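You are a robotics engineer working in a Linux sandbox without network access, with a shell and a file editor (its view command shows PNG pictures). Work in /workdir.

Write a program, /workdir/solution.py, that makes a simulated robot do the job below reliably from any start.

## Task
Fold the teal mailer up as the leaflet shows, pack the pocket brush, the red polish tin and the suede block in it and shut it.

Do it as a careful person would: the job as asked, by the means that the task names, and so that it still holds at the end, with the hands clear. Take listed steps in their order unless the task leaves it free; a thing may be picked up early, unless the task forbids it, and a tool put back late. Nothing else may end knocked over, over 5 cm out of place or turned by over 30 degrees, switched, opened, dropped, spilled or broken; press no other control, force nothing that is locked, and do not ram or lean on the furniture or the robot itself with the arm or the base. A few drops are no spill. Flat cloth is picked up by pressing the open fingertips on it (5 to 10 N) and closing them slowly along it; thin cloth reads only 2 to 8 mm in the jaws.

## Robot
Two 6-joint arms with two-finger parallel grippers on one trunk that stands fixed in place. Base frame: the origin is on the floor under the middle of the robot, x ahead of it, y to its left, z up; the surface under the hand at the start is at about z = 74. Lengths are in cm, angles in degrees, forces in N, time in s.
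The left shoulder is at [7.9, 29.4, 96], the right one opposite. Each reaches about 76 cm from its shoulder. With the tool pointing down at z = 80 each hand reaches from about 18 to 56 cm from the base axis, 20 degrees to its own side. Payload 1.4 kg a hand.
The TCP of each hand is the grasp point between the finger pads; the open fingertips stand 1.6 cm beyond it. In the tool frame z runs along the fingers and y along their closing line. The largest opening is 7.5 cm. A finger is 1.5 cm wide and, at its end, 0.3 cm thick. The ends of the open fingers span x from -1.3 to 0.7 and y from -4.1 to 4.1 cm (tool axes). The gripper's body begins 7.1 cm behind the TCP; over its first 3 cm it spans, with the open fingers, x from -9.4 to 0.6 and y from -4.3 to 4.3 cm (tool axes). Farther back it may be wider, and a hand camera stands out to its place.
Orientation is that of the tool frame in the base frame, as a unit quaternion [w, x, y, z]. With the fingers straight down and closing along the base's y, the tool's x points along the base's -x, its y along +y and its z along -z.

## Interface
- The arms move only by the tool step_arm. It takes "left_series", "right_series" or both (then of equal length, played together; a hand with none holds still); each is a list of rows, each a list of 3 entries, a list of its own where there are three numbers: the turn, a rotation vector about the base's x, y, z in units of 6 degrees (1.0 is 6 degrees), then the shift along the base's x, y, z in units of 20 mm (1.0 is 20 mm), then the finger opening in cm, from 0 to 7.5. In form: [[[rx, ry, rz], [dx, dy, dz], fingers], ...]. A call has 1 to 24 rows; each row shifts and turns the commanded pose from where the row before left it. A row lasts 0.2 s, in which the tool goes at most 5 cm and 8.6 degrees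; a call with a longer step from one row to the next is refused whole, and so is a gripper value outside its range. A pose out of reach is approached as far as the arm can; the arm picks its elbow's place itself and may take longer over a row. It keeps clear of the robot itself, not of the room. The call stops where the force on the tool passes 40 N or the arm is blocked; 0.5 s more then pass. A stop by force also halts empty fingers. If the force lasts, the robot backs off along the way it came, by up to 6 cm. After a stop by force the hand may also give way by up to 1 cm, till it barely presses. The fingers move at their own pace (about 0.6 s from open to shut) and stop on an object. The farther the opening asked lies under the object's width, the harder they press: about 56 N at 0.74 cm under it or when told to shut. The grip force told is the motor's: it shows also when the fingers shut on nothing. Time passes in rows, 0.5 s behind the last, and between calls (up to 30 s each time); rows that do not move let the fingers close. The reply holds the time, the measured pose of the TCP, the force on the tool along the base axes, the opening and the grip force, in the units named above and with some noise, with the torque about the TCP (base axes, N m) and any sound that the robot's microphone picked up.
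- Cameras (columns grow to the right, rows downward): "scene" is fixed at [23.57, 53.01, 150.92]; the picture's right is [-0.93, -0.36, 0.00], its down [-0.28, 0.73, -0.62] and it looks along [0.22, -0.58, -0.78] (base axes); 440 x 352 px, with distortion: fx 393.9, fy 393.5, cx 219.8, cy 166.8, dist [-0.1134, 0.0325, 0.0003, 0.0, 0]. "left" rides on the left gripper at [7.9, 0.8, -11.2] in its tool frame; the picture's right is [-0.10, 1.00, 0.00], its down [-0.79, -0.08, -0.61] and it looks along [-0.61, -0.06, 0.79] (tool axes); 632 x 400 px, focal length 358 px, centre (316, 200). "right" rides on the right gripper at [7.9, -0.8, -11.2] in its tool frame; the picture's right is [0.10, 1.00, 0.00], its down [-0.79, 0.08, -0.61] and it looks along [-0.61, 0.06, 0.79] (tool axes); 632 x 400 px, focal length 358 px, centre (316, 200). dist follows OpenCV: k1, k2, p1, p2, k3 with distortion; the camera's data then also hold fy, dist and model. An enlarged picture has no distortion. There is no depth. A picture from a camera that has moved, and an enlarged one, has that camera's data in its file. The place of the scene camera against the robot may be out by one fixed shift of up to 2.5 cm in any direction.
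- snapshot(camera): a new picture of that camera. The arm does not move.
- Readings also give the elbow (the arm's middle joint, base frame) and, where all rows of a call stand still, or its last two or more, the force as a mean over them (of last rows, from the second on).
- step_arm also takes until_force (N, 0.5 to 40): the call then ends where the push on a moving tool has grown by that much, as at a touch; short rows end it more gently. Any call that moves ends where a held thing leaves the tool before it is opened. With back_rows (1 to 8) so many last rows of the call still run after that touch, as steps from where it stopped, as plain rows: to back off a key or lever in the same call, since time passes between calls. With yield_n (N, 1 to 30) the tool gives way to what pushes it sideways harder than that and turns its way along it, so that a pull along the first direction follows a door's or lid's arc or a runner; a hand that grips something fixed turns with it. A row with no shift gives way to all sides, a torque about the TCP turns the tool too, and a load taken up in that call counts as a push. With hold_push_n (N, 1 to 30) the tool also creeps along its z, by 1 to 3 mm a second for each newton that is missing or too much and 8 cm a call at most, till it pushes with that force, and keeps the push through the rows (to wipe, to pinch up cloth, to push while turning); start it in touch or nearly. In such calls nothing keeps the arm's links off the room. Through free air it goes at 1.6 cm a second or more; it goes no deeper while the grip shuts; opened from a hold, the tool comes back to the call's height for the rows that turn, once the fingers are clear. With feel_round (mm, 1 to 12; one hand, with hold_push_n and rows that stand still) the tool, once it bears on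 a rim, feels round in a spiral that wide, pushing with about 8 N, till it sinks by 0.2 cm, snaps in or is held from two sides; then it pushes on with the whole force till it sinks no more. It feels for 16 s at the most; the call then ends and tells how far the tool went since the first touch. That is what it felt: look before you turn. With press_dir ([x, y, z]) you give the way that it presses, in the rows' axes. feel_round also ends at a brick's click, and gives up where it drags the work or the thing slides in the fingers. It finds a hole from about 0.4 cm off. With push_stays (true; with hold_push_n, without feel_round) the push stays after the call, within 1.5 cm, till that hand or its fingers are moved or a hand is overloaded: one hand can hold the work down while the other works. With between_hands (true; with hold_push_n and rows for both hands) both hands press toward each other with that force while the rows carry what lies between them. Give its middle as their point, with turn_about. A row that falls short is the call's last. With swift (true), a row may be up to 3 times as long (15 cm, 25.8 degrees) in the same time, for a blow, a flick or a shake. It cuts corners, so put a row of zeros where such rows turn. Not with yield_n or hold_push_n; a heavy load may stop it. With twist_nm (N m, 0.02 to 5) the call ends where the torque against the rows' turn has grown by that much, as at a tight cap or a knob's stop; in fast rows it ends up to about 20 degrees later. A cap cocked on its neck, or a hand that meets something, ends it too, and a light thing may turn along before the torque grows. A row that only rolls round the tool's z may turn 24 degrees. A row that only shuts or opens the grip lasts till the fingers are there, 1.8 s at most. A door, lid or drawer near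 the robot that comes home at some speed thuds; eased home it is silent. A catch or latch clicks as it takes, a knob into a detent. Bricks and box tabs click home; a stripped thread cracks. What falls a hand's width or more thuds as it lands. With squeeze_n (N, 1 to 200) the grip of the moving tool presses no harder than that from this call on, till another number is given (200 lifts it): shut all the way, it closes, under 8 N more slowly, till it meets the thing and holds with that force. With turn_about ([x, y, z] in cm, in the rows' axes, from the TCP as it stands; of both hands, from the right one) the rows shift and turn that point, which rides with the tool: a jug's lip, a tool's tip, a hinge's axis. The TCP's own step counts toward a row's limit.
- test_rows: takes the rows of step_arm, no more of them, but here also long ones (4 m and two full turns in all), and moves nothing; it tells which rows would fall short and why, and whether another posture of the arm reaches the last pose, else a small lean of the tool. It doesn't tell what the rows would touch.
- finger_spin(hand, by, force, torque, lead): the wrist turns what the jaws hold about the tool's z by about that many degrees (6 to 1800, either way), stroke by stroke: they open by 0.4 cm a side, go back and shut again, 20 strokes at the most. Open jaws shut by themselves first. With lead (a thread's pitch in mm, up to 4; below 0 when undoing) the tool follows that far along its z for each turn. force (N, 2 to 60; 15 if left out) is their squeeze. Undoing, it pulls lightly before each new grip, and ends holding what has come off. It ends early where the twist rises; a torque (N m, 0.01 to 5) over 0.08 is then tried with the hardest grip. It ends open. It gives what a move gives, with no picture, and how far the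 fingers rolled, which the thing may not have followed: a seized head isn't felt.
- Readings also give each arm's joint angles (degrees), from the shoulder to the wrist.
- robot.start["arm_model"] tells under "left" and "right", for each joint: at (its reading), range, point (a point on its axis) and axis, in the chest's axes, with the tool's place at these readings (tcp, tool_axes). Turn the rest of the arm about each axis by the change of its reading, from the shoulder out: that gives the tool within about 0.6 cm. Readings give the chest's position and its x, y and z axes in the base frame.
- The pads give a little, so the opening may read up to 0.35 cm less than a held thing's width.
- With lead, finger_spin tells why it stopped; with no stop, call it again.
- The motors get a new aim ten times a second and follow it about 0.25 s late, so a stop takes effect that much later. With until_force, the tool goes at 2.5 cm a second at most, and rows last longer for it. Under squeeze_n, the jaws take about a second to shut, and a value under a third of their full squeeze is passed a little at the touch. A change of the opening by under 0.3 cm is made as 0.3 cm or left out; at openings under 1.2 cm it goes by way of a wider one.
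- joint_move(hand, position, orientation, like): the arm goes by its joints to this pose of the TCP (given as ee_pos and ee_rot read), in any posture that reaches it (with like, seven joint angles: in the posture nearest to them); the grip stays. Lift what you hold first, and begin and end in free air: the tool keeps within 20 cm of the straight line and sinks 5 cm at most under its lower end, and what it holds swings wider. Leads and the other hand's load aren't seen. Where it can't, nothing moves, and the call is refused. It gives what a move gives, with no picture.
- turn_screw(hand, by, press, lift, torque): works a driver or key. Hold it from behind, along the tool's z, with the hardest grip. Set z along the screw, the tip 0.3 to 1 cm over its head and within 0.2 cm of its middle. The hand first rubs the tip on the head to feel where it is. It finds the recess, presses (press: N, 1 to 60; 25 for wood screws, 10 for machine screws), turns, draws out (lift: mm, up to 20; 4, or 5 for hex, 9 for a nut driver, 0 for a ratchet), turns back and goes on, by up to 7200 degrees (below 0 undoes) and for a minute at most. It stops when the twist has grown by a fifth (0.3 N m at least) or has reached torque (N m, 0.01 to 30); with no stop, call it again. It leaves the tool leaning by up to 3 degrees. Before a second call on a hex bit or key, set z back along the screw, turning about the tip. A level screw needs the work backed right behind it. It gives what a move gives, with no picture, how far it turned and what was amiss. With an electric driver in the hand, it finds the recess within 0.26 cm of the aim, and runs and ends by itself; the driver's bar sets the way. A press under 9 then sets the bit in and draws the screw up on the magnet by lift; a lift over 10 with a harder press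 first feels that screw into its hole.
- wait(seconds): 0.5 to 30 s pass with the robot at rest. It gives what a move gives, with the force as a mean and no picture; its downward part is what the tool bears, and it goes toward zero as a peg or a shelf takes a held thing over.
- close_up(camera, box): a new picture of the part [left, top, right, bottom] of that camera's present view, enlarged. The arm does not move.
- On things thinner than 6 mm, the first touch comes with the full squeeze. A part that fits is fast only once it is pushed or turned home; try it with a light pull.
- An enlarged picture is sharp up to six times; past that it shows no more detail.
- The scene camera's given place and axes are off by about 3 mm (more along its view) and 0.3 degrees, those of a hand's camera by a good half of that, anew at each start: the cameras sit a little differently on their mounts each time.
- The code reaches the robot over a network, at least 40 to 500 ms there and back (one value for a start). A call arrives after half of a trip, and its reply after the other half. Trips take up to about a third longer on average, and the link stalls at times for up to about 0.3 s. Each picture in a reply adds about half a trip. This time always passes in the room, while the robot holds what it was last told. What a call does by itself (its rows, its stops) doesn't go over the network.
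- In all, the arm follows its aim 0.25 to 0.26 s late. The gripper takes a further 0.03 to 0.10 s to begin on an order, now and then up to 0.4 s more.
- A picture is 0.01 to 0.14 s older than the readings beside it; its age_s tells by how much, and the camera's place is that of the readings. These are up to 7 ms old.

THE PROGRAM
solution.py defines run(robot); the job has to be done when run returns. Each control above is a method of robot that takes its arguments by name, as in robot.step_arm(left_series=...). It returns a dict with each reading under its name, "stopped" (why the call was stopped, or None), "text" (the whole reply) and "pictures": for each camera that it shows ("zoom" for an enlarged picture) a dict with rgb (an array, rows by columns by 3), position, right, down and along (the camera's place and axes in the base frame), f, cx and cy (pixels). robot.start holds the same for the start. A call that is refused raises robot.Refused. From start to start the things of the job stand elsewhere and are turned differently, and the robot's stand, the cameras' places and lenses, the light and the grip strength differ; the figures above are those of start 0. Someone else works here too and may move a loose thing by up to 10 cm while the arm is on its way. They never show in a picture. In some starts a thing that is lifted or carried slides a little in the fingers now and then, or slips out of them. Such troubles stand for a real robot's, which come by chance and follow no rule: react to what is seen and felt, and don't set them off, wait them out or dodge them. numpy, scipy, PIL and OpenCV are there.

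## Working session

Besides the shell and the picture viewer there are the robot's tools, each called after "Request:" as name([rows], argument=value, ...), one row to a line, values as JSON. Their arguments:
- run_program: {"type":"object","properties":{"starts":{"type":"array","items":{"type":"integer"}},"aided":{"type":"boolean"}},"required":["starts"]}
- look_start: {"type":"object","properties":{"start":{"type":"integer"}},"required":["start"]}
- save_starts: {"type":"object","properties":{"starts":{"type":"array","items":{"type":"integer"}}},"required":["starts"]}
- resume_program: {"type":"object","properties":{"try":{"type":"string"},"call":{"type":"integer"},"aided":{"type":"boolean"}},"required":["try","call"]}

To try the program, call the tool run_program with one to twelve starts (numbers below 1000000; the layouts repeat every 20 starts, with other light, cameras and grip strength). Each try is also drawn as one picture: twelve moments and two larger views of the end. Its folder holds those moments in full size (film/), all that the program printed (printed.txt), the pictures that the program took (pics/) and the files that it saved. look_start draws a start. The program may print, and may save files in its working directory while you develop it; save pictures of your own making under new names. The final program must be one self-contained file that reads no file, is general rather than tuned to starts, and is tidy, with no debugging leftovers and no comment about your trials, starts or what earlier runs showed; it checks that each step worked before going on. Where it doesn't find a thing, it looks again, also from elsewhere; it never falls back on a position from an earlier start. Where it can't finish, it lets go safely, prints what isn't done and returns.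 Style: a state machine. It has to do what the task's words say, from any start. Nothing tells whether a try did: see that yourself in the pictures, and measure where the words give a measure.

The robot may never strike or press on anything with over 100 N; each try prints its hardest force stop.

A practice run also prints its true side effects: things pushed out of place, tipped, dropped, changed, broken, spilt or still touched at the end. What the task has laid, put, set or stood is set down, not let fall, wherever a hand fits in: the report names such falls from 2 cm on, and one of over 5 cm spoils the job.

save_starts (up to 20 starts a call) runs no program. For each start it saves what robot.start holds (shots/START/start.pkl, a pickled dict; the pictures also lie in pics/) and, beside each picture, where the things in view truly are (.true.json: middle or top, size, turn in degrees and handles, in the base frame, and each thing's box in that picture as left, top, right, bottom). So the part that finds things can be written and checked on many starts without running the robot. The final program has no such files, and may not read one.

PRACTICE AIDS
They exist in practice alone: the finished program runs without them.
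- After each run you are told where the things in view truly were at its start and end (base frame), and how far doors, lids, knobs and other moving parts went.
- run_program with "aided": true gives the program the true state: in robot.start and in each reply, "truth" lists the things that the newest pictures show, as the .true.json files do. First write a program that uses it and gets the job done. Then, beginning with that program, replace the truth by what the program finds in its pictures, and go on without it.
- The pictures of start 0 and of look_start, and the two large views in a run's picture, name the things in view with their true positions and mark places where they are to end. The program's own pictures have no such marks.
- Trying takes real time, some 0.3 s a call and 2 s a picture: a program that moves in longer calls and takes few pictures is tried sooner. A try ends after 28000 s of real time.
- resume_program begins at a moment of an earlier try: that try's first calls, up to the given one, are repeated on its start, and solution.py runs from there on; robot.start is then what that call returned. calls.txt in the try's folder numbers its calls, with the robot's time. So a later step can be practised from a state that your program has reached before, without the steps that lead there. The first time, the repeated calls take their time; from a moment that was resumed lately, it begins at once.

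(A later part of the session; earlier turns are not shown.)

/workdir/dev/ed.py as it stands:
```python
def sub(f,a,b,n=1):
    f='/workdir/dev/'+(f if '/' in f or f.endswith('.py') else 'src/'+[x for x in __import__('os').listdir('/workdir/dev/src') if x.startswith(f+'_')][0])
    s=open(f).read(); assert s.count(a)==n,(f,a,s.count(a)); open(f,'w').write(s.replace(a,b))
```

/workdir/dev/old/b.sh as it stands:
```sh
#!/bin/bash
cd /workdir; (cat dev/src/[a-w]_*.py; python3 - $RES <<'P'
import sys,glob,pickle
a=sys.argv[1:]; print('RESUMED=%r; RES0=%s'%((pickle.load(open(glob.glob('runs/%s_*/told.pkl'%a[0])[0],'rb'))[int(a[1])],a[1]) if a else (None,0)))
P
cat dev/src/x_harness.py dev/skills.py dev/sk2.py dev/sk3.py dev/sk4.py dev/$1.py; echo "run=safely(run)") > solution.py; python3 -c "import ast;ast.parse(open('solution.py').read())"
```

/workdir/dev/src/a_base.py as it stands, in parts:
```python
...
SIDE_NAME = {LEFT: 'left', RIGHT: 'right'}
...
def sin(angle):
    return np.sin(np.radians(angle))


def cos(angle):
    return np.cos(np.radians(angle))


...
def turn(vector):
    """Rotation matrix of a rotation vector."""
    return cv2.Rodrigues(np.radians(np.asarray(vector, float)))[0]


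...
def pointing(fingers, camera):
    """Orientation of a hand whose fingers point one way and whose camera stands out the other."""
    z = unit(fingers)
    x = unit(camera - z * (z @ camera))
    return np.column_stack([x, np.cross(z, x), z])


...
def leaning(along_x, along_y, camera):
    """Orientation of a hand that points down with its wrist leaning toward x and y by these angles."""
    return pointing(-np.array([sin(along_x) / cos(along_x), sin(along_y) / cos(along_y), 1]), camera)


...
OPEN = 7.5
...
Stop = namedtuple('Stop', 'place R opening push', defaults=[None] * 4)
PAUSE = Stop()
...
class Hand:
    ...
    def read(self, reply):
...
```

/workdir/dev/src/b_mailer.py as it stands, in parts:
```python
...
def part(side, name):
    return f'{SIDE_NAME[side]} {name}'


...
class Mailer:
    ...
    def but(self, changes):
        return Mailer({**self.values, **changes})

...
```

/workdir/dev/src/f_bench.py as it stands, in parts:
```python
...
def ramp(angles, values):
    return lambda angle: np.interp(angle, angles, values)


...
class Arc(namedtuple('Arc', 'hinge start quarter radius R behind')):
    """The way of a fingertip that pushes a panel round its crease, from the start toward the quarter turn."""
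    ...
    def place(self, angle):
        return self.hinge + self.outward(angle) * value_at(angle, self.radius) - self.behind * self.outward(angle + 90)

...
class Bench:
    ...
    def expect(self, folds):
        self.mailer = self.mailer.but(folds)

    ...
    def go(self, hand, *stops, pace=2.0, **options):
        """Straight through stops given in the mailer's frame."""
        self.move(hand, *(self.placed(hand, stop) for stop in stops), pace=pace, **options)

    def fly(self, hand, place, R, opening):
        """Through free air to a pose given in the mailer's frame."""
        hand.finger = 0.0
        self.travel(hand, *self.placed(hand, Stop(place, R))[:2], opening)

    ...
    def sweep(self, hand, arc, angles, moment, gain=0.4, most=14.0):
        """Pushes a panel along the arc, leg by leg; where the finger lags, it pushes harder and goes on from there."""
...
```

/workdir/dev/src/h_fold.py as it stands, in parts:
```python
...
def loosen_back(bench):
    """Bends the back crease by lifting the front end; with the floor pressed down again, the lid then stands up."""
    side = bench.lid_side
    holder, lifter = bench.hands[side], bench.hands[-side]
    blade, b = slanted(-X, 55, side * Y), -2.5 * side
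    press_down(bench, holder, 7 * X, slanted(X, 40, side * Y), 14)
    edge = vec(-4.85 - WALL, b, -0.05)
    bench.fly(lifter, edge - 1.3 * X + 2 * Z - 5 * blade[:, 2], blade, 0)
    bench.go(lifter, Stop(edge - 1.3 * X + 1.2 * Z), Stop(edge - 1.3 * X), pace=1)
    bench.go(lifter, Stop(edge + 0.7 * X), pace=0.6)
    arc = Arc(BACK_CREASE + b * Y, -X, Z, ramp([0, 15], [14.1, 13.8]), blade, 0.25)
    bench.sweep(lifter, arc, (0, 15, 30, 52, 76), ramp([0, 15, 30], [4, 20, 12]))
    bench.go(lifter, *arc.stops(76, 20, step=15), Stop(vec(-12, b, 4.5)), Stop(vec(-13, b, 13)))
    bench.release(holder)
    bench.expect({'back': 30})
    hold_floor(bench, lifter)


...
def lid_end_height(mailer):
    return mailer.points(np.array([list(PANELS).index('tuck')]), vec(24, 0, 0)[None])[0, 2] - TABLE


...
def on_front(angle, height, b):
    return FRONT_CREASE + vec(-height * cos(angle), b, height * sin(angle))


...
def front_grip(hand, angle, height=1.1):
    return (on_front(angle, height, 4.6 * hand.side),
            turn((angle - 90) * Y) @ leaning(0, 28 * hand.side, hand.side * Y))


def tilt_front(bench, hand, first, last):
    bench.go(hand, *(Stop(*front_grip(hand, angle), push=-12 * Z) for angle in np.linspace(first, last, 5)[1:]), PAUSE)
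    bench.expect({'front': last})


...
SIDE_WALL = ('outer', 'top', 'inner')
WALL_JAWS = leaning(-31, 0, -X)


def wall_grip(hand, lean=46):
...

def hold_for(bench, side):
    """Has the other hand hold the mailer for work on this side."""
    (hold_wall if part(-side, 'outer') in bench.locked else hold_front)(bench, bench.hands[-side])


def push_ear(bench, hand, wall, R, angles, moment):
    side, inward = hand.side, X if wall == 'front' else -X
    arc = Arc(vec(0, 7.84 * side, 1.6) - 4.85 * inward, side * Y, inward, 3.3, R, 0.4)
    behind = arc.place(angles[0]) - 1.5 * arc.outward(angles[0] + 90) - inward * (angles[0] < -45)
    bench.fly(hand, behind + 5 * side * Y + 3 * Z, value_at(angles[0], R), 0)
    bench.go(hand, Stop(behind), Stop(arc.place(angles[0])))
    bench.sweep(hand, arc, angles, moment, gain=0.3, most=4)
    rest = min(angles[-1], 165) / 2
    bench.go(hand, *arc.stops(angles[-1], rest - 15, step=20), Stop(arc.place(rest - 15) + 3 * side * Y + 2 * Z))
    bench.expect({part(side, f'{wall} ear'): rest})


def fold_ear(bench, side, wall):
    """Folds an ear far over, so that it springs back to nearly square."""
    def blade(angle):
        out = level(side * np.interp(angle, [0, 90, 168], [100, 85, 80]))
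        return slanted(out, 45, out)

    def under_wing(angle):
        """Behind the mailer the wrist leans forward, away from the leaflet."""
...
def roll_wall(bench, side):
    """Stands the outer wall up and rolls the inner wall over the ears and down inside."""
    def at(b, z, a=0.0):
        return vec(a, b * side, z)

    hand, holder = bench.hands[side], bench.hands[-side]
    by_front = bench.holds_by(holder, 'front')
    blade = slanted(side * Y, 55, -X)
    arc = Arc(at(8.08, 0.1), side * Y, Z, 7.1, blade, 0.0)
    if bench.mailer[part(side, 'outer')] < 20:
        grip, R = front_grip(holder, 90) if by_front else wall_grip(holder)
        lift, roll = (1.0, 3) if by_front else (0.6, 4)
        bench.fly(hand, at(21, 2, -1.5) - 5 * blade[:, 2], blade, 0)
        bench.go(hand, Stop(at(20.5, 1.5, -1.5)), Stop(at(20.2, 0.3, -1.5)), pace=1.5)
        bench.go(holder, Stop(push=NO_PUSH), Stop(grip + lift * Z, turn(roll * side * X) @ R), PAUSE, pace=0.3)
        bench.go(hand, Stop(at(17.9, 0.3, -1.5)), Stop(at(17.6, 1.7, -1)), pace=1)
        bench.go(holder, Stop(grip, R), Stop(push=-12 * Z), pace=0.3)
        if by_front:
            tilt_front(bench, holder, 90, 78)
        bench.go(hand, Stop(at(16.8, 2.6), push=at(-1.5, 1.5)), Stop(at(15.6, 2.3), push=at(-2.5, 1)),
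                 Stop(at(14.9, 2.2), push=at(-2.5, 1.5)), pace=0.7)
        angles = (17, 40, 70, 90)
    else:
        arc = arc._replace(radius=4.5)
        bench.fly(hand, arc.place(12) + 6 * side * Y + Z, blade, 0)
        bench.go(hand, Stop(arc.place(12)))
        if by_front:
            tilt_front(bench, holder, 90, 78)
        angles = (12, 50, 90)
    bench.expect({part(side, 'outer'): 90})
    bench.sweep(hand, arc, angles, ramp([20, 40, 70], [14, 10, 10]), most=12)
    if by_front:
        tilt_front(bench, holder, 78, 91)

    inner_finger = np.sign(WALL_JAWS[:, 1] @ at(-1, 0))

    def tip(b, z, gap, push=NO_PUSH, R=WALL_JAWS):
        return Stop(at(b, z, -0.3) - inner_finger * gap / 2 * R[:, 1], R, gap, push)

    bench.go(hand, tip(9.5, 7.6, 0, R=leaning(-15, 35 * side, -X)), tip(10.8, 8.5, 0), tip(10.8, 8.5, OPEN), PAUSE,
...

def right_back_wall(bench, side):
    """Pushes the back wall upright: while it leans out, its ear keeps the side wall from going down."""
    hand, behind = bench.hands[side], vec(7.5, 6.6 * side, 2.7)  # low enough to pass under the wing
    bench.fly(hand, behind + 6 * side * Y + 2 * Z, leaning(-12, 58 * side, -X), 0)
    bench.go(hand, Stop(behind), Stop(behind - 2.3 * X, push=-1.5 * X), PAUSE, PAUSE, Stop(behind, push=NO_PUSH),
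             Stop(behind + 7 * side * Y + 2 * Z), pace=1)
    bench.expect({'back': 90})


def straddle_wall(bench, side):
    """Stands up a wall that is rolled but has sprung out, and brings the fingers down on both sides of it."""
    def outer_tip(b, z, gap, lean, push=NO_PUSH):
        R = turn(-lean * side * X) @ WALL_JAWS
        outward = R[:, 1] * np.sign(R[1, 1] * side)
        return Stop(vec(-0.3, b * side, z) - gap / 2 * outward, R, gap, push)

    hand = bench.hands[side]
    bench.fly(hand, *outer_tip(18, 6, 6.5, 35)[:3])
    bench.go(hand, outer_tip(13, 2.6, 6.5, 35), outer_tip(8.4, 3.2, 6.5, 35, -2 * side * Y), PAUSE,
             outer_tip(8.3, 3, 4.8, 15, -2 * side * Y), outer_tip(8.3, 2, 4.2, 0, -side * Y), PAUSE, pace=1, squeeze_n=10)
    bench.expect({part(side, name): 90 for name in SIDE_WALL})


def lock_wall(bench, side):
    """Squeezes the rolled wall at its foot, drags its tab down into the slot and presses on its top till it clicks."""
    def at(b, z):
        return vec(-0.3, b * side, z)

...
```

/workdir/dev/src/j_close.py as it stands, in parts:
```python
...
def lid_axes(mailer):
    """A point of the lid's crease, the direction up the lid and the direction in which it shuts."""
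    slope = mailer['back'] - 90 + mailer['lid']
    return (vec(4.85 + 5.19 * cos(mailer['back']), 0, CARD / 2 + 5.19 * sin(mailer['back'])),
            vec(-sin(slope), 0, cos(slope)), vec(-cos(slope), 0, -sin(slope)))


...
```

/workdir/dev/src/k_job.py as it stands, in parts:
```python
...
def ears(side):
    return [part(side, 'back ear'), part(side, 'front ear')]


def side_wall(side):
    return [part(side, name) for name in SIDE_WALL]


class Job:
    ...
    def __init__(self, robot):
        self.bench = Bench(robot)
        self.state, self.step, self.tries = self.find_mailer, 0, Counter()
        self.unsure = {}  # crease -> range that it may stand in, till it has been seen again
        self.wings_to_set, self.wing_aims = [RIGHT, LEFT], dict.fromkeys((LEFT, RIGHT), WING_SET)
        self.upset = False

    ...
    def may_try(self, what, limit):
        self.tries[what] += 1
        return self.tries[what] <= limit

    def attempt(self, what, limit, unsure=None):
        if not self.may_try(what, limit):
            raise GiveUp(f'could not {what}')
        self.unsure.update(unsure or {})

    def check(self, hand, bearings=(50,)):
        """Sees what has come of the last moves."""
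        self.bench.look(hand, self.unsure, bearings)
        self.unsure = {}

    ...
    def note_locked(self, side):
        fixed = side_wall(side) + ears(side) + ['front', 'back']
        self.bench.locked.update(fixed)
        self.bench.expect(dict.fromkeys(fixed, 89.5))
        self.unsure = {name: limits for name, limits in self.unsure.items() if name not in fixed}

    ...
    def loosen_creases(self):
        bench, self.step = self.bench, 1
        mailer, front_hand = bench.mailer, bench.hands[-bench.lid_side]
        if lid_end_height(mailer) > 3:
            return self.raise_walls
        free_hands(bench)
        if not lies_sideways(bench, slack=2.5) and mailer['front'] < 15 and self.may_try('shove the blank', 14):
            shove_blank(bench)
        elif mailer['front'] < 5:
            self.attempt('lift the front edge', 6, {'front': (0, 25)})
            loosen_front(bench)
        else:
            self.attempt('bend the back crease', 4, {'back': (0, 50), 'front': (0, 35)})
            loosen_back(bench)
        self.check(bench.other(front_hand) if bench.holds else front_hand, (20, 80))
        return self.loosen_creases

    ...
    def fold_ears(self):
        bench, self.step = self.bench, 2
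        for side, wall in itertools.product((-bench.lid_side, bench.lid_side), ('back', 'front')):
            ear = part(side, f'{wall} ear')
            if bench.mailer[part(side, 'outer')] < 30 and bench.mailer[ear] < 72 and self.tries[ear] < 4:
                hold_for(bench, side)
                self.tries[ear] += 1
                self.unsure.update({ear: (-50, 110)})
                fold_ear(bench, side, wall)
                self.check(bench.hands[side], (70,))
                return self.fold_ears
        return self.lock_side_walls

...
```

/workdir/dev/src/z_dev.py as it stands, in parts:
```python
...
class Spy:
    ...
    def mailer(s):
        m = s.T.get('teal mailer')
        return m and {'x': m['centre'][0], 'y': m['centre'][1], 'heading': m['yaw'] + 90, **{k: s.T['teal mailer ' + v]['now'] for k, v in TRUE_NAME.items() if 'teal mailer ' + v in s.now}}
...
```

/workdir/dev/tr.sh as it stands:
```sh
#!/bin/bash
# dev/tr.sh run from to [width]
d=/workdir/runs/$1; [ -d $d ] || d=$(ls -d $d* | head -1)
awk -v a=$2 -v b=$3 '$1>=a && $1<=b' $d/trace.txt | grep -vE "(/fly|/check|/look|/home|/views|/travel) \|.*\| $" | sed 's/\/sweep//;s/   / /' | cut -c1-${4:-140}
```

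```bash
cd /workdir && d=$(ls -d runs/093* | head -1); cut -c1-150 $d/log.txt
```

```text
291      B 83.2 L -0.8 W -0.3 [45.2 -0.9 1 ] [51.4 -6.5 76.7]
292      B 92.2 L -0.8 W -0.4 [45.1 -1 0 ] [49.3 -6.5 76.2]
293      B 92.2 L -0.8 W -0.4 [45 -1 0] [49.2 -6.5 76.2]
294      B 87.4 L -0.8 W -0.4 [45.1 -0.9 0 ] [50.4 -6.5 76 ]
295      B 82.3 L -0.8 W -0.4 [45.1 -0.9 1 ] [51.3 -6.6 76 ]
296      B 81.9 L -0.8 W -0.4 [45.1 -0.9 1 ] [51.4 -13.1 78.4]
298     round B 81.9 L -1.0 W -0.4 [45.1 -0.9 1 ] [49.6 -9.7 84.5]
299     aim 86 gap 0.5 B 85.4 L -0.5 W 0.9 [45.1 -0.9 1 ] [49.5 -9.7 84.3]
300     left B 85.4 L -0.5 W 0.9 [45.1 -0.9 1 ] [49.7 -14.8 86.5]
302     round B 85.4 L -0.5 W 0.9 [45.1 -0.9 1 ] [49.3 -10 84.4]
303     aim 88 gap 0.4 B 87.1 L -0.3 W 1.4 [45.1 -0.9 1 ] [49.1 -10 84.2]
304     left B 87.1 L -0.3 W 1.4 [45.1 -0.9 1 ] [49.4 -14.8 86.7]
306     round B 87.1 L -0.3 W 1.4 [45.1 -0.9 1 ] [48.7 -9.7 84.1]
307     aim 90 gap 0.5 B 89.2 L -0.2 W 1.6 [45.1 -0.9 1 ] [48.7 -9.7 84.1]
308     left B 89.2 L -0.2 W 1.5 [45.1 -0.9 1 ] [49 -14.7 86.7]
310     round B 89.2 L -0.2 W 1.5 [45.1 -0.9 1 ] [49.2 -9.7 84.4]
311     aim 87 gap 0.5 B 88.1 L -0.2 W 0.1 [45.2 -0.9 1 ] [49.2 -9.7 84.3]
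312     left B 88.1 L -0.2 W 0.1 [45.2 -0.9 1 ] [49.6 -14.7 86.9]
312 DONE t=620 {'X': 45, 'Y': -1, 'H': 1, 'F': 90, 'B': 88, 'L': 0, 'LO': 0, 'LT': 0, 'LI': 0, 'LFE': 85, 'LBE': 86, 'LW': 0, 'RFE': 84, 'RW': 0}
```

```bash
cd /workdir && python3 - <<'E'
exec(open('/workdir/dev/ed.py').read())
s=open('/workdir/dev/src/h_fold.py').read()
a=s.index('def right_back_wall'); b=s.index('def straddle_wall')
s=s[:a]+'''def set_back_wall(bench, side, angle):
    """Brings the back wall to the angle with the fingers round a wing; its crease's friction then holds it."""
    (crease, up, _), out, hand = lid_axes(bench.mailer.but({'back': angle})), side * Y, bench.hands[side]
    spot = crease + 5.6 * up + 10.2 * out
    beside = spot + 5 * out + 2 * Z
    bench.fly(hand, beside, pointing(-out * sin(52) - Z * cos(52), Z), OPEN)
    bench.go(hand, Stop(spot), *(stop for gap in (4, 1.3, 0.5) for stop in (Stop(opening=gap), PAUSE, PAUSE)), PAUSE)
    bench.go(hand, Stop(opening=3), PAUSE, PAUSE, Stop(beside))
    bench.expect({'back': BACK_SET})


'''+s[b:]
open('/workdir/dev/src/h_fold.py','w').write(s)
sub('h', """WALL_JAWS = leaning(-31, 0, -X)
""", """WALL_JAWS = leaning(-31, 0, -X)
BACK_SET = 87.5  # a side wall passes both the wing and the back ear while the back wall stands so
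""")
sub('h', "ramp([0, 15], [14.1, 13.8])", "ramp([0, 15, 35], [14.1, 13.7, 12.8])")
sub('h', """    return (on_front(angle, height, 4.6 * hand.side),
            turn((angle - 90) * Y) @ leaning(0, 28 * hand.side, hand.side * Y))""", """    return (on_front(angle, height, 3.1 * hand.side),
            turn((angle - 90) * Y) @ leaning(0, 34 * hand.side, hand.side * Y))""")
sub('h', """    arc = Arc(at(8.08, 0.1), side * Y, Z, 7.1, blade, 0.0)
    if bench.mailer[part(side, 'outer')] < 20:
""", """    flat = bench.mailer[part(side, 'outer')] < 20
    stiff = flat and bench.mailer[part(side, 'top')] + bench.mailer[part(side, 'inner')] < 18
    arc = Arc(at(8.08, 0.1), side * Y, Z, 7.1 if stiff else 4.5, blade, 0.0)
    if flat:
""")
sub('h', """        bench.go(hand, Stop(at(17.9, 0.3, -1.5)), Stop(at(17.6, 1.7, -1)), pace=1)
        bench.go(holder, Stop(grip, R), Stop(push=-12 * Z), pace=0.3)
        if by_front:
            tilt_front(bench, holder, 90, 78)
        bench.go(hand, Stop(at(16.8, 2.6), push=at(-1.5, 1.5)), Stop(at(15.6, 2.3), push=at(-2.5, 1)),
                 Stop(at(14.9, 2.2), push=at(-2.5, 1.5)), pace=0.7)
        angles = (17, 40, 70, 90)
    else:
        arc = arc._replace(radius=4.5)
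        bench.fly(hand, arc.place(12) + 6 * side * Y + Z, blade, 0)
        bench.go(hand, Stop(arc.place(12)))
        if by_front:
            tilt_front(bench, holder, 90, 78)
        angles = (12, 50, 90)
    bench.expect({part(side, 'outer'): 90})
    bench.sweep(hand, arc, angles, ramp([20, 40, 70], [14, 10, 10]), most=12)
""", """        bench.go(hand, Stop(at(17.9, 0.3, -1.5)), Stop(at(17.6, 1.7, -1) if stiff else at(12.4, 0.35)), pace=1)
        bench.go(holder, Stop(grip, R), Stop(push=-12 * Z), pace=0.3)
    else:
        bench.fly(hand, arc.place(12) + 6 * side * Y + Z, blade, 0)
        bench.go(hand, Stop(arc.place(12)))
    if by_front:
        tilt_front(bench, holder, 90, 78)
    if stiff:
        bench.go(hand, Stop(at(16.8, 2.6), push=at(-1.5, 1.5)), Stop(at(15.6, 2.3), push=at(-2.5, 1)),
                 Stop(at(14.9, 2.2), push=at(-2.5, 1.5)), pace=0.7)
    bench.expect({part(side, 'outer'): 90})
    bench.sweep(hand, arc, (17 if stiff else 8, 40, 70, 90), ramp([20, 40, 70], [14, 10, 10]), most=12)
""")
sub('k', """            hold_for(bench, side)
            if not bench.locked and bench.mailer['back'] < 87.5 and self.may_try('right the back wall', 4):
                self.unsure.update({'back': (65, 100)})
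                right_back_wall(bench, side)
                self.check(bench.hands[side], (70,))
                return self.lock_side_walls
            self.attempt(f'lock the {SIDE_NAME[side]} wall', 6, {name: (0, 105) for name in side_wall(side)})
            rolled = bench.mailer[outer] > 30 and sum(bench.mailer[name] for name in side_wall(side)[1:]) > 45
            clicks = bench.body.clicks
            (straddle_wall if rolled else roll_wall)(bench, side)
            lock_wall(bench, side)
            if bench.body.clicks > clicks:
                self.note_locked(side)
            self.check(bench.hands[side], (20, 80))
            return self.fold_ears
        return self.pack_things
""", """            hold_for(bench, side)
            self.unsure.update(dict.fromkeys(ears(side), (45, 105)))
            if self.may_try(f'look over the {SIDE_NAME[side]} ears', 1):
                self.check(bench.hands[side], (70,))
            elif not bench.locked and abs(bench.mailer['back'] - BACK_SET) > 2 and self.may_try('set the back wall', 8):
                self.unsure.update({'back': (65, 100)})
                set_back_wall(bench, side, self.back_aim)
                self.check(bench.hands[side], (70,))
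                self.back_aim -= np.clip(bench.mailer['back'] - BACK_SET, -3, 3)
            else:
                self.roll_and_lock(side)
            return self.fold_ears
        return self.pack_things

    def roll_and_lock(self, side):
        bench, clicks = self.bench, self.bench.body.clicks
        outer, *others = (bench.mailer[name] for name in side_wall(side))
        self.attempt(f'lock the {SIDE_NAME[side]} wall', 6, dict.fromkeys(side_wall(side), (0, 105)))
        (straddle_wall if outer > 30 and sum(others) > 45 else roll_wall)(bench, side)
        lock_wall(bench, side)
        if bench.body.clicks > clicks:
            self.note_locked(side)
        self.check(bench.hands[side], (20, 80))
""")
sub('k', """        self.wings_to_set, self.wing_aims""", """        self.back_aim = BACK_SET + 0.5
        self.wings_to_set, self.wing_aims""")
sub('k', "bench.mailer[ear] < 72 and", "bench.mailer[ear] < 76 and")
sub('k', """        if lid_end_height(mailer) > 3:
            return self.raise_walls
""", """        if mailer['back'] > (20 if self.tries['bend the back crease'] < 3 else 9):
            return self.raise_walls
""")
sub('k', "self.attempt('bend the back crease', 4,", "self.attempt('bend the back crease', 5,")
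E
n=$(grep "STATE shut" runs/092_start42/log.txt | sed -n 1p | cut -d' ' -f1); dev/tr.sh 092_start42 $((n-6)) 582 150 | grep -v STATE | sed -E 's/ (brush|tin|block)\[[^]]*\]?//g'
```

```text
477 slip_off:1 |r e[-0.2 0 -0.2] F[0 0 -0] g6.2 | M[45.4 0 0.1 -2 0 ] L=0 RW=104
478 slip_off:3 |r e[-0.2 0.1 -0.3] F[-1 -2 2] g6.2 | 
483  saw fold_flaps:19/check [45.6 -0.4 357.7] d[0.2 -0.4 -0.3] L=2(0) RW=103(104) m104/0.88 0.5s
487  saw set_wings:6/check [45.6 -0.3 357.2] d[0.2 -0.3 -0.8] RW=103(104) m108/0.96 0.2s
490 spread_wing:6 |r e[-0.2 -0.2 -0.2] F[2 0 -1] g0.0 | 
491 spread_wing:7 |r e[-0.1 -0.1 -0.2] F[-2 0 1] g0.0 | RW=99
492 spread_wing:8 |r e[0 0.1 0.1] F[-1 0 2] g0.0 | 
497  saw set_wings:6/check [45.6 -0.3 357.3] d[0.2 -0.3 -0.7] RW=98(99) m110/0.95 0.2s
502  saw set_wings:6/check [45.6 -0.6 357.4] d[0.2 -0.6 -0.6] LW=88(89) m118/0.92 0.2s
505 shut_lid:26 |l e[-0.3 0.1 -0.7] F[-2 1 6] g3.5 | T=80
506 shut_lid:28 |l e[-1.1 1.3 -2.3] F[-2 0 0] g3.1 | M[48.2 0.2 0.1 -5 0 ] L=85 T=62
507 shut_lid:31 |l e[-1 1.3 -1.7] F[0 0 -3] g3.4 | F=92 L=87 T=56
508 shut_lid:32 |l e[-0.4 0.6 -1 ] F[-1 0 2] g5.0 | L=85
509 shut_lid:35 |l e[-0.1 0.4 -0.9] F[-1 1 4] g5.0 | 
510 shut_lid:36 |l e[0 0.2 0.4] F[0 -2 -6] g5.0 | L=87 T=47
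511 shut_lid:37 |l e[0 0.2 0.3] F[0 -1 -9] g5.0 | T=42
512 shut_lid:39 |l e[-0.2 0.1 -0.5] F[-1 1 6] g5.0 | L=54 T=53
513 shut:12/check |l e[0 0.1 -0.3] F[-1 0 3] g7.5 | M[49.7 0.4 0.1 -3 0 ]
516  saw shut:12/check [49.9 0 356.6] d[0.2 -0.4 -0.4] L=53(53) T=51(54) RW=90(99) m81/0.94 0.9s
518 shut_lid:26 |l e[-0.1 0.1 -0.4] F[0 0 0] g4.0 | T=59
520 shut_lid:28 |l e[-2.1 1.6 -3.4] F[0 0 -0] g3.0 | M[53.8 -0.5 0.1 -21 0 ] L=70 T=72
521 shut_lid:31 |l e[-2.3 1.6 -3.4] F[0 0 0] g3.5 | L=53 T=68
522 shut_lid:32 |l e[-0.9 0.4 -1.2] F[-1 1 4] g5.0 | M[55 -0.7 0.1 -17 0 ] L=46 T=73
523 shut_lid:35 |l e[-0.6 0.3 -1 ] F[0 1 6] g5.0 | M[55.6 -0.8 0.1 -16 0 ]
524 shut_lid:36 |l e[-0.8 0.3 -1.4] F[0 1 4] g5.0 | L=56 T=78
525 shut_lid:37 |l e[-1.1 0.6 -2.1] F[0 1 1] g5.0 | L=58
526 shut_lid:39 |l e[-0.3 0.2 -0.3] F[-2 3 14] g5.0 | L=46 T=68
530  saw shut:12/check [56 -1.3 344.1] d[0.4 -0.5 0.1] L=44(46) T=67(68) RW=91(99) m72/0.81 1.5s
534  saw set_wings:6/check [56.1 -1.4 343.7] d[0.5 -0.6 -0.3] RW=107(99) m96/0.88 0.2s
537 spread_wing:6 |r e[-0.2 0 0 ] F[2 0 -2] g0.0 | 
538 spread_wing:7 |r e[-0.1 -0.1 0 ] F[-1 0 0] g0.0 | RW=92
539 spread_wing:8 |r e[-0.2 -0.2 -0.3] F[-1 0 4] g0.0 | 
543  saw set_wings:6/check [56.1 -1.5 343.8] d[0.4 -0.6 -0.2] RW=107(92) m90/0.89 0.2s
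545 spread_wing:6 |r e[0 0 0.1] F[1 0 -1] g0.0 | 
546 spread_wing:7 |r e[0 -0.2 0.2] F[-1 0 -0] g0.0 | RW=88
547 spread_wing:8 |r e[0.1 -0.2 -0.1] F[-2 0 3] g0.0 | 
551  saw set_wings:6/check [56.1 -1.5 343.9] d[0.4 -0.6 -1.1] RW=104(88) m86/0.85 0.2s
553 spread_wing:6 |r e[0.1 0 0.1] F[1 0 1] g0.0 | 
554 spread_wing:7 |r e[0 -0.1 0.1] F[-1 0 1] g0.0 | M[55.6 -1.1 0.1 -15 0 ]
555 spread_wing:8 |r e[0 -0.2 -0.3] F[-2 0 5] g0.0 | 
559  saw set_wings:6/check [56 -1.7 344.2] d[0.4 -0.6 -0.8] RW=104(88) m86/0.85 0.7s
561 spread_wing:6 |r e[0 0 0.1] F[1 0 0] g0.0 | 
562 spread_wing:7 |r e[0.1 -0.1 0.1] F[-2 0 3] g0.0 | M[55.5 -1.8 0.1 -15 0 ]
563 spread_wing:8 |r e[0 -0.3 -0.1] F[-2 0 6] g0.0 | 
567  saw set_wings:6/check [55.9 -2.3 344.4] d[0.4 -0.5 -0.6] RW=102(88) m88/0.85 0.2s
573  saw set_wings:6/check [56 -2.5 344.1] d[0.5 -0.7 -0.9] T=62(68) LW=70(89) RW=101(88) m92/0.87 0.2s
576 shut_lid:26 |l e[-0.2 -0.2 -0.3] F[1 0 -2] g4.1 | L=48 T=72
578 shut_lid:28 |l e[-1.6 0.8 -2.1] F[-2 0 -0] g3.0 | M[58.6 -2 0.1 2 0 ] L=87 T=57
579 shut_lid:31 |l e[-1.2 0.7 -1.4] F[2 -1 -6] g3.6 | M[58.8 -2.2 0.1 2 0 ] T=54
580 shut_lid:32 |l e[-0.6 0.2 -1.1] F[-5 2 13] g5.0 | L=81
580 SETBACK the left hand does not reach [52. -1. 82.] ['advance', 'shut', 'shut_lid', 'go', 'move', 'line', 'joints_near']
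581 clear_hands:11 |l e[-0.5 0.2 -1 ] F[-2 1 8] g5.0 | 
582 clear_hands:12/back_off |l e[-0.1 -0.2 -0.1] F[-2 1 7] g5.0 | L=54
```

```bash
cd /workdir && wc -l dev/src/* && cat dev/b.sh dev/x.sh dev/sum.sh dev/tr.sh && cat dev/src/j_close.py
```

```text
   308 dev/src/a_base.py
   140 dev/src/b_mailer.py
    50 dev/src/c_room.py
   263 dev/src/d_sight.py
   220 dev/src/e_find.py
   259 dev/src/f_bench.py
   164 dev/src/g_prepare.py
   393 dev/src/h_fold.py
   337 dev/src/i_pack.py
   119 dev/src/j_close.py
   326 dev/src/k_job.py
   128 dev/src/z_dev.py
  2707 total
#!/bin/bash
# [RES="067 123"] [STOP=state] [REC=n] [MAXC=n] [AFTER="python"] dev/b.sh   -> solution.py with harness;  dev/b.sh final -> plain
cd /workdir
if [ "$1" = final ]; then cat dev/src/[a-w]_*.py > solution.py; else
(cat dev/src/[a-w]_*.py dev/src/z_dev.py; python3 - $RES <<'P'
import sys,glob,pickle,base64,os
a=sys.argv[1:]; R=None; n=0
if a:
    f=open(glob.glob(('runs/%s/points.pkl' if '_' in a[0] else 'runs/%s_*/points.pkl')%a[0])[0],'rb')
    while 1:
        n,b=pickle.load(f)
        if n==int(a[1]): break
    R=base64.b64encode(b)
E=os.environ.get
print('RESUMED=%r; RES0=%d; STOP_AT=%r; MAX_RECOVER=%s; MAX_CALLS=%s; AFTER_RESUME=%r'%(R,n,E('STOP'),E('REC',6),E('MAXC',1500),E('AFTER','')))
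P
) > solution.py; fi; python3 -c "import ast;ast.parse(open('solution.py').read())"
#!/bin/bash
# dev/x.sh "run call" file : build with the experiment in file run after the resume
RES="$1" AFTER="exec(base64.b64decode('$(base64 -w0 $2)').decode(),{**globals(),'job':job,'bench':bench})" /workdir/dev/b.sh
#!/bin/bash
for d in /workdir/runs/$1*; do echo "== $(basename $d) leant:$(grep -c leant $d/log.txt)"; grep -E "SETBACK|GIVEUP|CRASH|DONE|MISS" $d/log.txt | sed "s/; the commanded pose is now the measured one//;s/'//g" | cut -c1-170 | head -${2:-7}; done
#!/bin/bash
# dev/tr.sh run from to [width]
d=/workdir/runs/$1; [ -d $d ] || d=$(ls -d $d* | head -1)
awk -v a=$2 -v b=$3 '$1>=a && $1<=b' $d/trace.txt | grep -vE "(/fly|/check|/look|/home|/views|/travel) \|.*\| $" | sed 's/\/sweep//;s/   / /' | cut -c1-${4:-140}


# ---------------------------------------------------------------- wings, tuck flap and lid

LID, WING_CREASE, WING = 9.39, 7.25, 4.37
WING_SET = 95  # a wing that leans in this much passes both the side wall and the things in the box


def lid_axes(mailer):
    """A point of the lid's crease, the direction up the lid and the direction in which it shuts."""
    slope = mailer['back'] - 90 + mailer['lid']
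    return (vec(4.85 + 5.19 * cos(mailer['back']), 0, CARD / 2 + 5.19 * sin(mailer['back'])),
            vec(-sin(slope), 0, cos(slope)), vec(-cos(slope), 0, -sin(slope)))


def pinch_wing(bench, hand):
    """Pushes the wing round with one finger, the other behind the lid, and pinches it flat; it stays pinched."""
    (crease, up, inward), out, gap = lid_axes(bench.mailer), hand.side * Y, 3.3
    R = pointing(-out * sin(52) - up * cos(52), up)
    # The push is low on the lid and far out on the wing, so that the wing's crease gives before the lid's.
    arc = Arc(crease + 4.2 * up + WING_CREASE * out + (0.4 - gap / 2) * inward, out, inward,
              ramp([0, 28, 55, 90], [3.3, 3.75, 3.25, 2.6]), R, 0.0)
    pinch, wing = crease + 5 * up + 4.7 * out, part(hand.side, 'wing')

    def slip_off(bench, hand):
        bench.go(hand, Stop(push=NO_PUSH), *(Stop(pinch + 0.4 * width * inward, opening=width)
                                             for width in (1.3, 2.5, 3.7, 5, 6.2, 6.2)), squeeze_n=FULL_SQUEEZE)
        bench.go(hand, Stop(pinch + 2.5 * inward + 9 * out + 3 * Z))
        bench.expect({wing: 92})

    bench.fly(hand, arc.place(-40) + 6 * out + 2 * Z, R, gap)
    bench.go(hand, Stop(arc.place(-40)))
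    hand.finger = np.sign(R[:, 1] @ inward) * gap / 2
    bench.go(hand, *arc.stops(-40, 90, ramp([-20, 10, 30, 90], [0, 8, 8, 5]), step=13), pace=1)
    bench.go(hand, Stop(pinch + 0.25 * out + (gap / 2 - 0.5) * inward, push=1.25 * arc.outward(215)), pace=0.8)
    hand.finger = 0.0
    bench.take_hold(hand, 'wing', slip_off)
    bench.go(hand, *(Stop(pinch + (width / 2 - 0.3) * inward, None, width, NO_PUSH) for width in (2.6, 1.9, 1.2)),
             Stop(pinch, opening=0), PAUSE, PAUSE, PAUSE, squeeze_n=12)
    if hand.gap < 0.3:
        raise Setback(f'the {wing} is not between the fingers')
    bench.expect({wing: 172})


def spread_wing(bench, hand, angle):
    """Pushes a wing that leans in too far back to the angle, where its crease's friction then holds it."""
    (crease, up, inward), out = lid_axes(bench.mailer), hand.side * Y
    R = pointing(-inward * sin(50) - up * cos(50), out)
    end = crease + 5.4 * up + 3 * inward + (WING_CREASE + WING * cos(angle) - 0.68) * out
    bench.fly(hand, end - 2 * out - 6 * R[:, 2], R, 0)
    bench.go(hand, Stop(end - 2 * out))
    bench.go(hand, Stop(end - 0.3 * out), Stop(end), PAUSE, PAUSE, Stop(end - 1.5 * out), pace=0.35)
    bench.go(hand, Stop(end - 2 * out - 7 * R[:, 2]))
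    bench.expect({part(hand.side, 'wing'): WING_SET})


def hold_wing(bench, hand):
    """Holds lid and box by the wing on the hand's side, pinched flat."""
    other = bench.other(hand)
    hold_wall(bench, other)
    pinch_wing(bench, hand)
    bench.release(other)
    bench.go(hand, PAUSE, Stop(push=-6 * Z), PAUSE, squeeze_n=20)
    bench.look(other, {'lid': (-5, 25)})


def fold_tuck(bench, hand):
    """Folds the tuck flap so far that it stays short of square: its spring then keeps the lid shut."""
    (crease, up, inward), out = lid_axes(bench.mailer), hand.side * Y
    arc = Arc(crease + LID * up + 2.5 * out, up, inward, 3.6, pointing(-out * sin(52) - Z * cos(52), -Z), 0.5)
    bench.fly(hand, arc.place(-27) + 7 * out + 2 * Z, arc.R, 0)
    bench.go(hand, Stop(arc.place(-27)))
    bench.sweep(hand, arc, (-20, -2, 16, 34, 52, 70, 88, 104, 120), ramp([-10, 15], [0, 12]), gain=0.7, most=18)
    bench.go(hand, *arc.stops(120, 40, step=20), Stop(arc.place(25) + 7 * out + 4 * Z))
    bench.expect({'tuck': 66})


def shut_lid(bench, hand):
    """Steers the tuck flap in behind the front wall and presses the lid down; returns the lid's angle as felt."""
    def straddle(on_lid, on_flap, push=NO_PUSH):
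        fingers = np.cross(Y, unit(on_lid - on_flap))
        fingers *= -np.sign(fingers[2])
        return Stop((on_lid + on_flap) / 2, pointing(fingers * cos(20) - hand.side * Y * sin(20), hand.side * Y),
                    min(OPEN, np.linalg.norm(on_lid - on_flap)), push)

    def steering(lid, tuck, slack=0.0, down=5.4):
        """One fingertip behind the lid and one before the flap hold both at these angles."""
        crease, up, inward = lid_axes(bench.mailer.but({'lid': lid}))
        reach, rise = np.interp(lid, [25, 55], [2.4, 3.0]), np.interp(lid, [15, 60], [13, 38])
        on_flap = crease + LID * up + reach * (up * cos(tuck) + inward * sin(tuck)) + vec(0.15, 0, -0.15)
        across = vec(cos(rise), 0, sin(rise))
        gap = slack - (0.25 + reach * sin(tuck)) / (across @ inward)
        return straddle(on_flap + gap * across, on_flap, down * vec(np.interp(lid, [25, 55], [0, 0.13]), 0, -1))

    def pressing(lid, push, rise=-8, distance=6.5):
        crease, up, inward = lid_axes(bench.mailer.but({'lid': lid}))
        on_lid = crease + distance * up - 0.25 * inward
        return straddle(on_lid, on_lid - 5 * vec(cos(rise), 0, sin(rise)), push)

    lid, tuck = bench.mailer['lid'], bench.mailer['tuck']
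    if lid < 70:
        place, R, opening, _ = steering(lid, tuck, 1.3, 0)
        bench.fly(hand, place + 5 * Z, R, opening)
        bench.go(hand, Stop(place + 0.5 * Z))
        upright = min(lid, 0)
        bench.go(hand, steering((lid + upright) / 2 + 2, (tuck + 116) / 2, 1.3, 2), steering(upright + 6, 116, 0.4), PAUSE,
                 *(steering(angle, np.interp(angle, [20, 62], [116, 119.5])) for angle in np.linspace(upright + 15, 62, 6)),
                 PAUSE, pace=0.7)
        bench.go(hand, steering(70, 116.5), PAUSE, pace=0.5)
        bench.go(hand, pressing(73, -2 * Z, 5, 6), PAUSE, PAUSE)
    else:
        bench.fly(hand, pressing(73, NO_PUSH).place + 5 * Z, *pressing(73, NO_PUSH)[1:3])
    bench.go(hand, pressing(73, -2 * Z))
    bench.go(hand, *(stop for angle in (80, 86, 91) for stop in (pressing(angle, -2 * Z), PAUSE)), pace=0.5)
    bench.go(hand, Stop(push=-7 * Z), PAUSE, PAUSE)
    reached = 91 - np.degrees(max(0, hand.pose[0][2] - hand.goal[0][2]) / 6.5)
    bench.go(hand, Stop(push=NO_PUSH), Stop(vec(-3, 0, 12)), pace=0.7)
    bench.expect({'back': 91.5, 'lid': reached, 'tuck': 179 - reached, part(LEFT, 'wing'): 90, part(RIGHT, 'wing'): 90})
    return reached
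```

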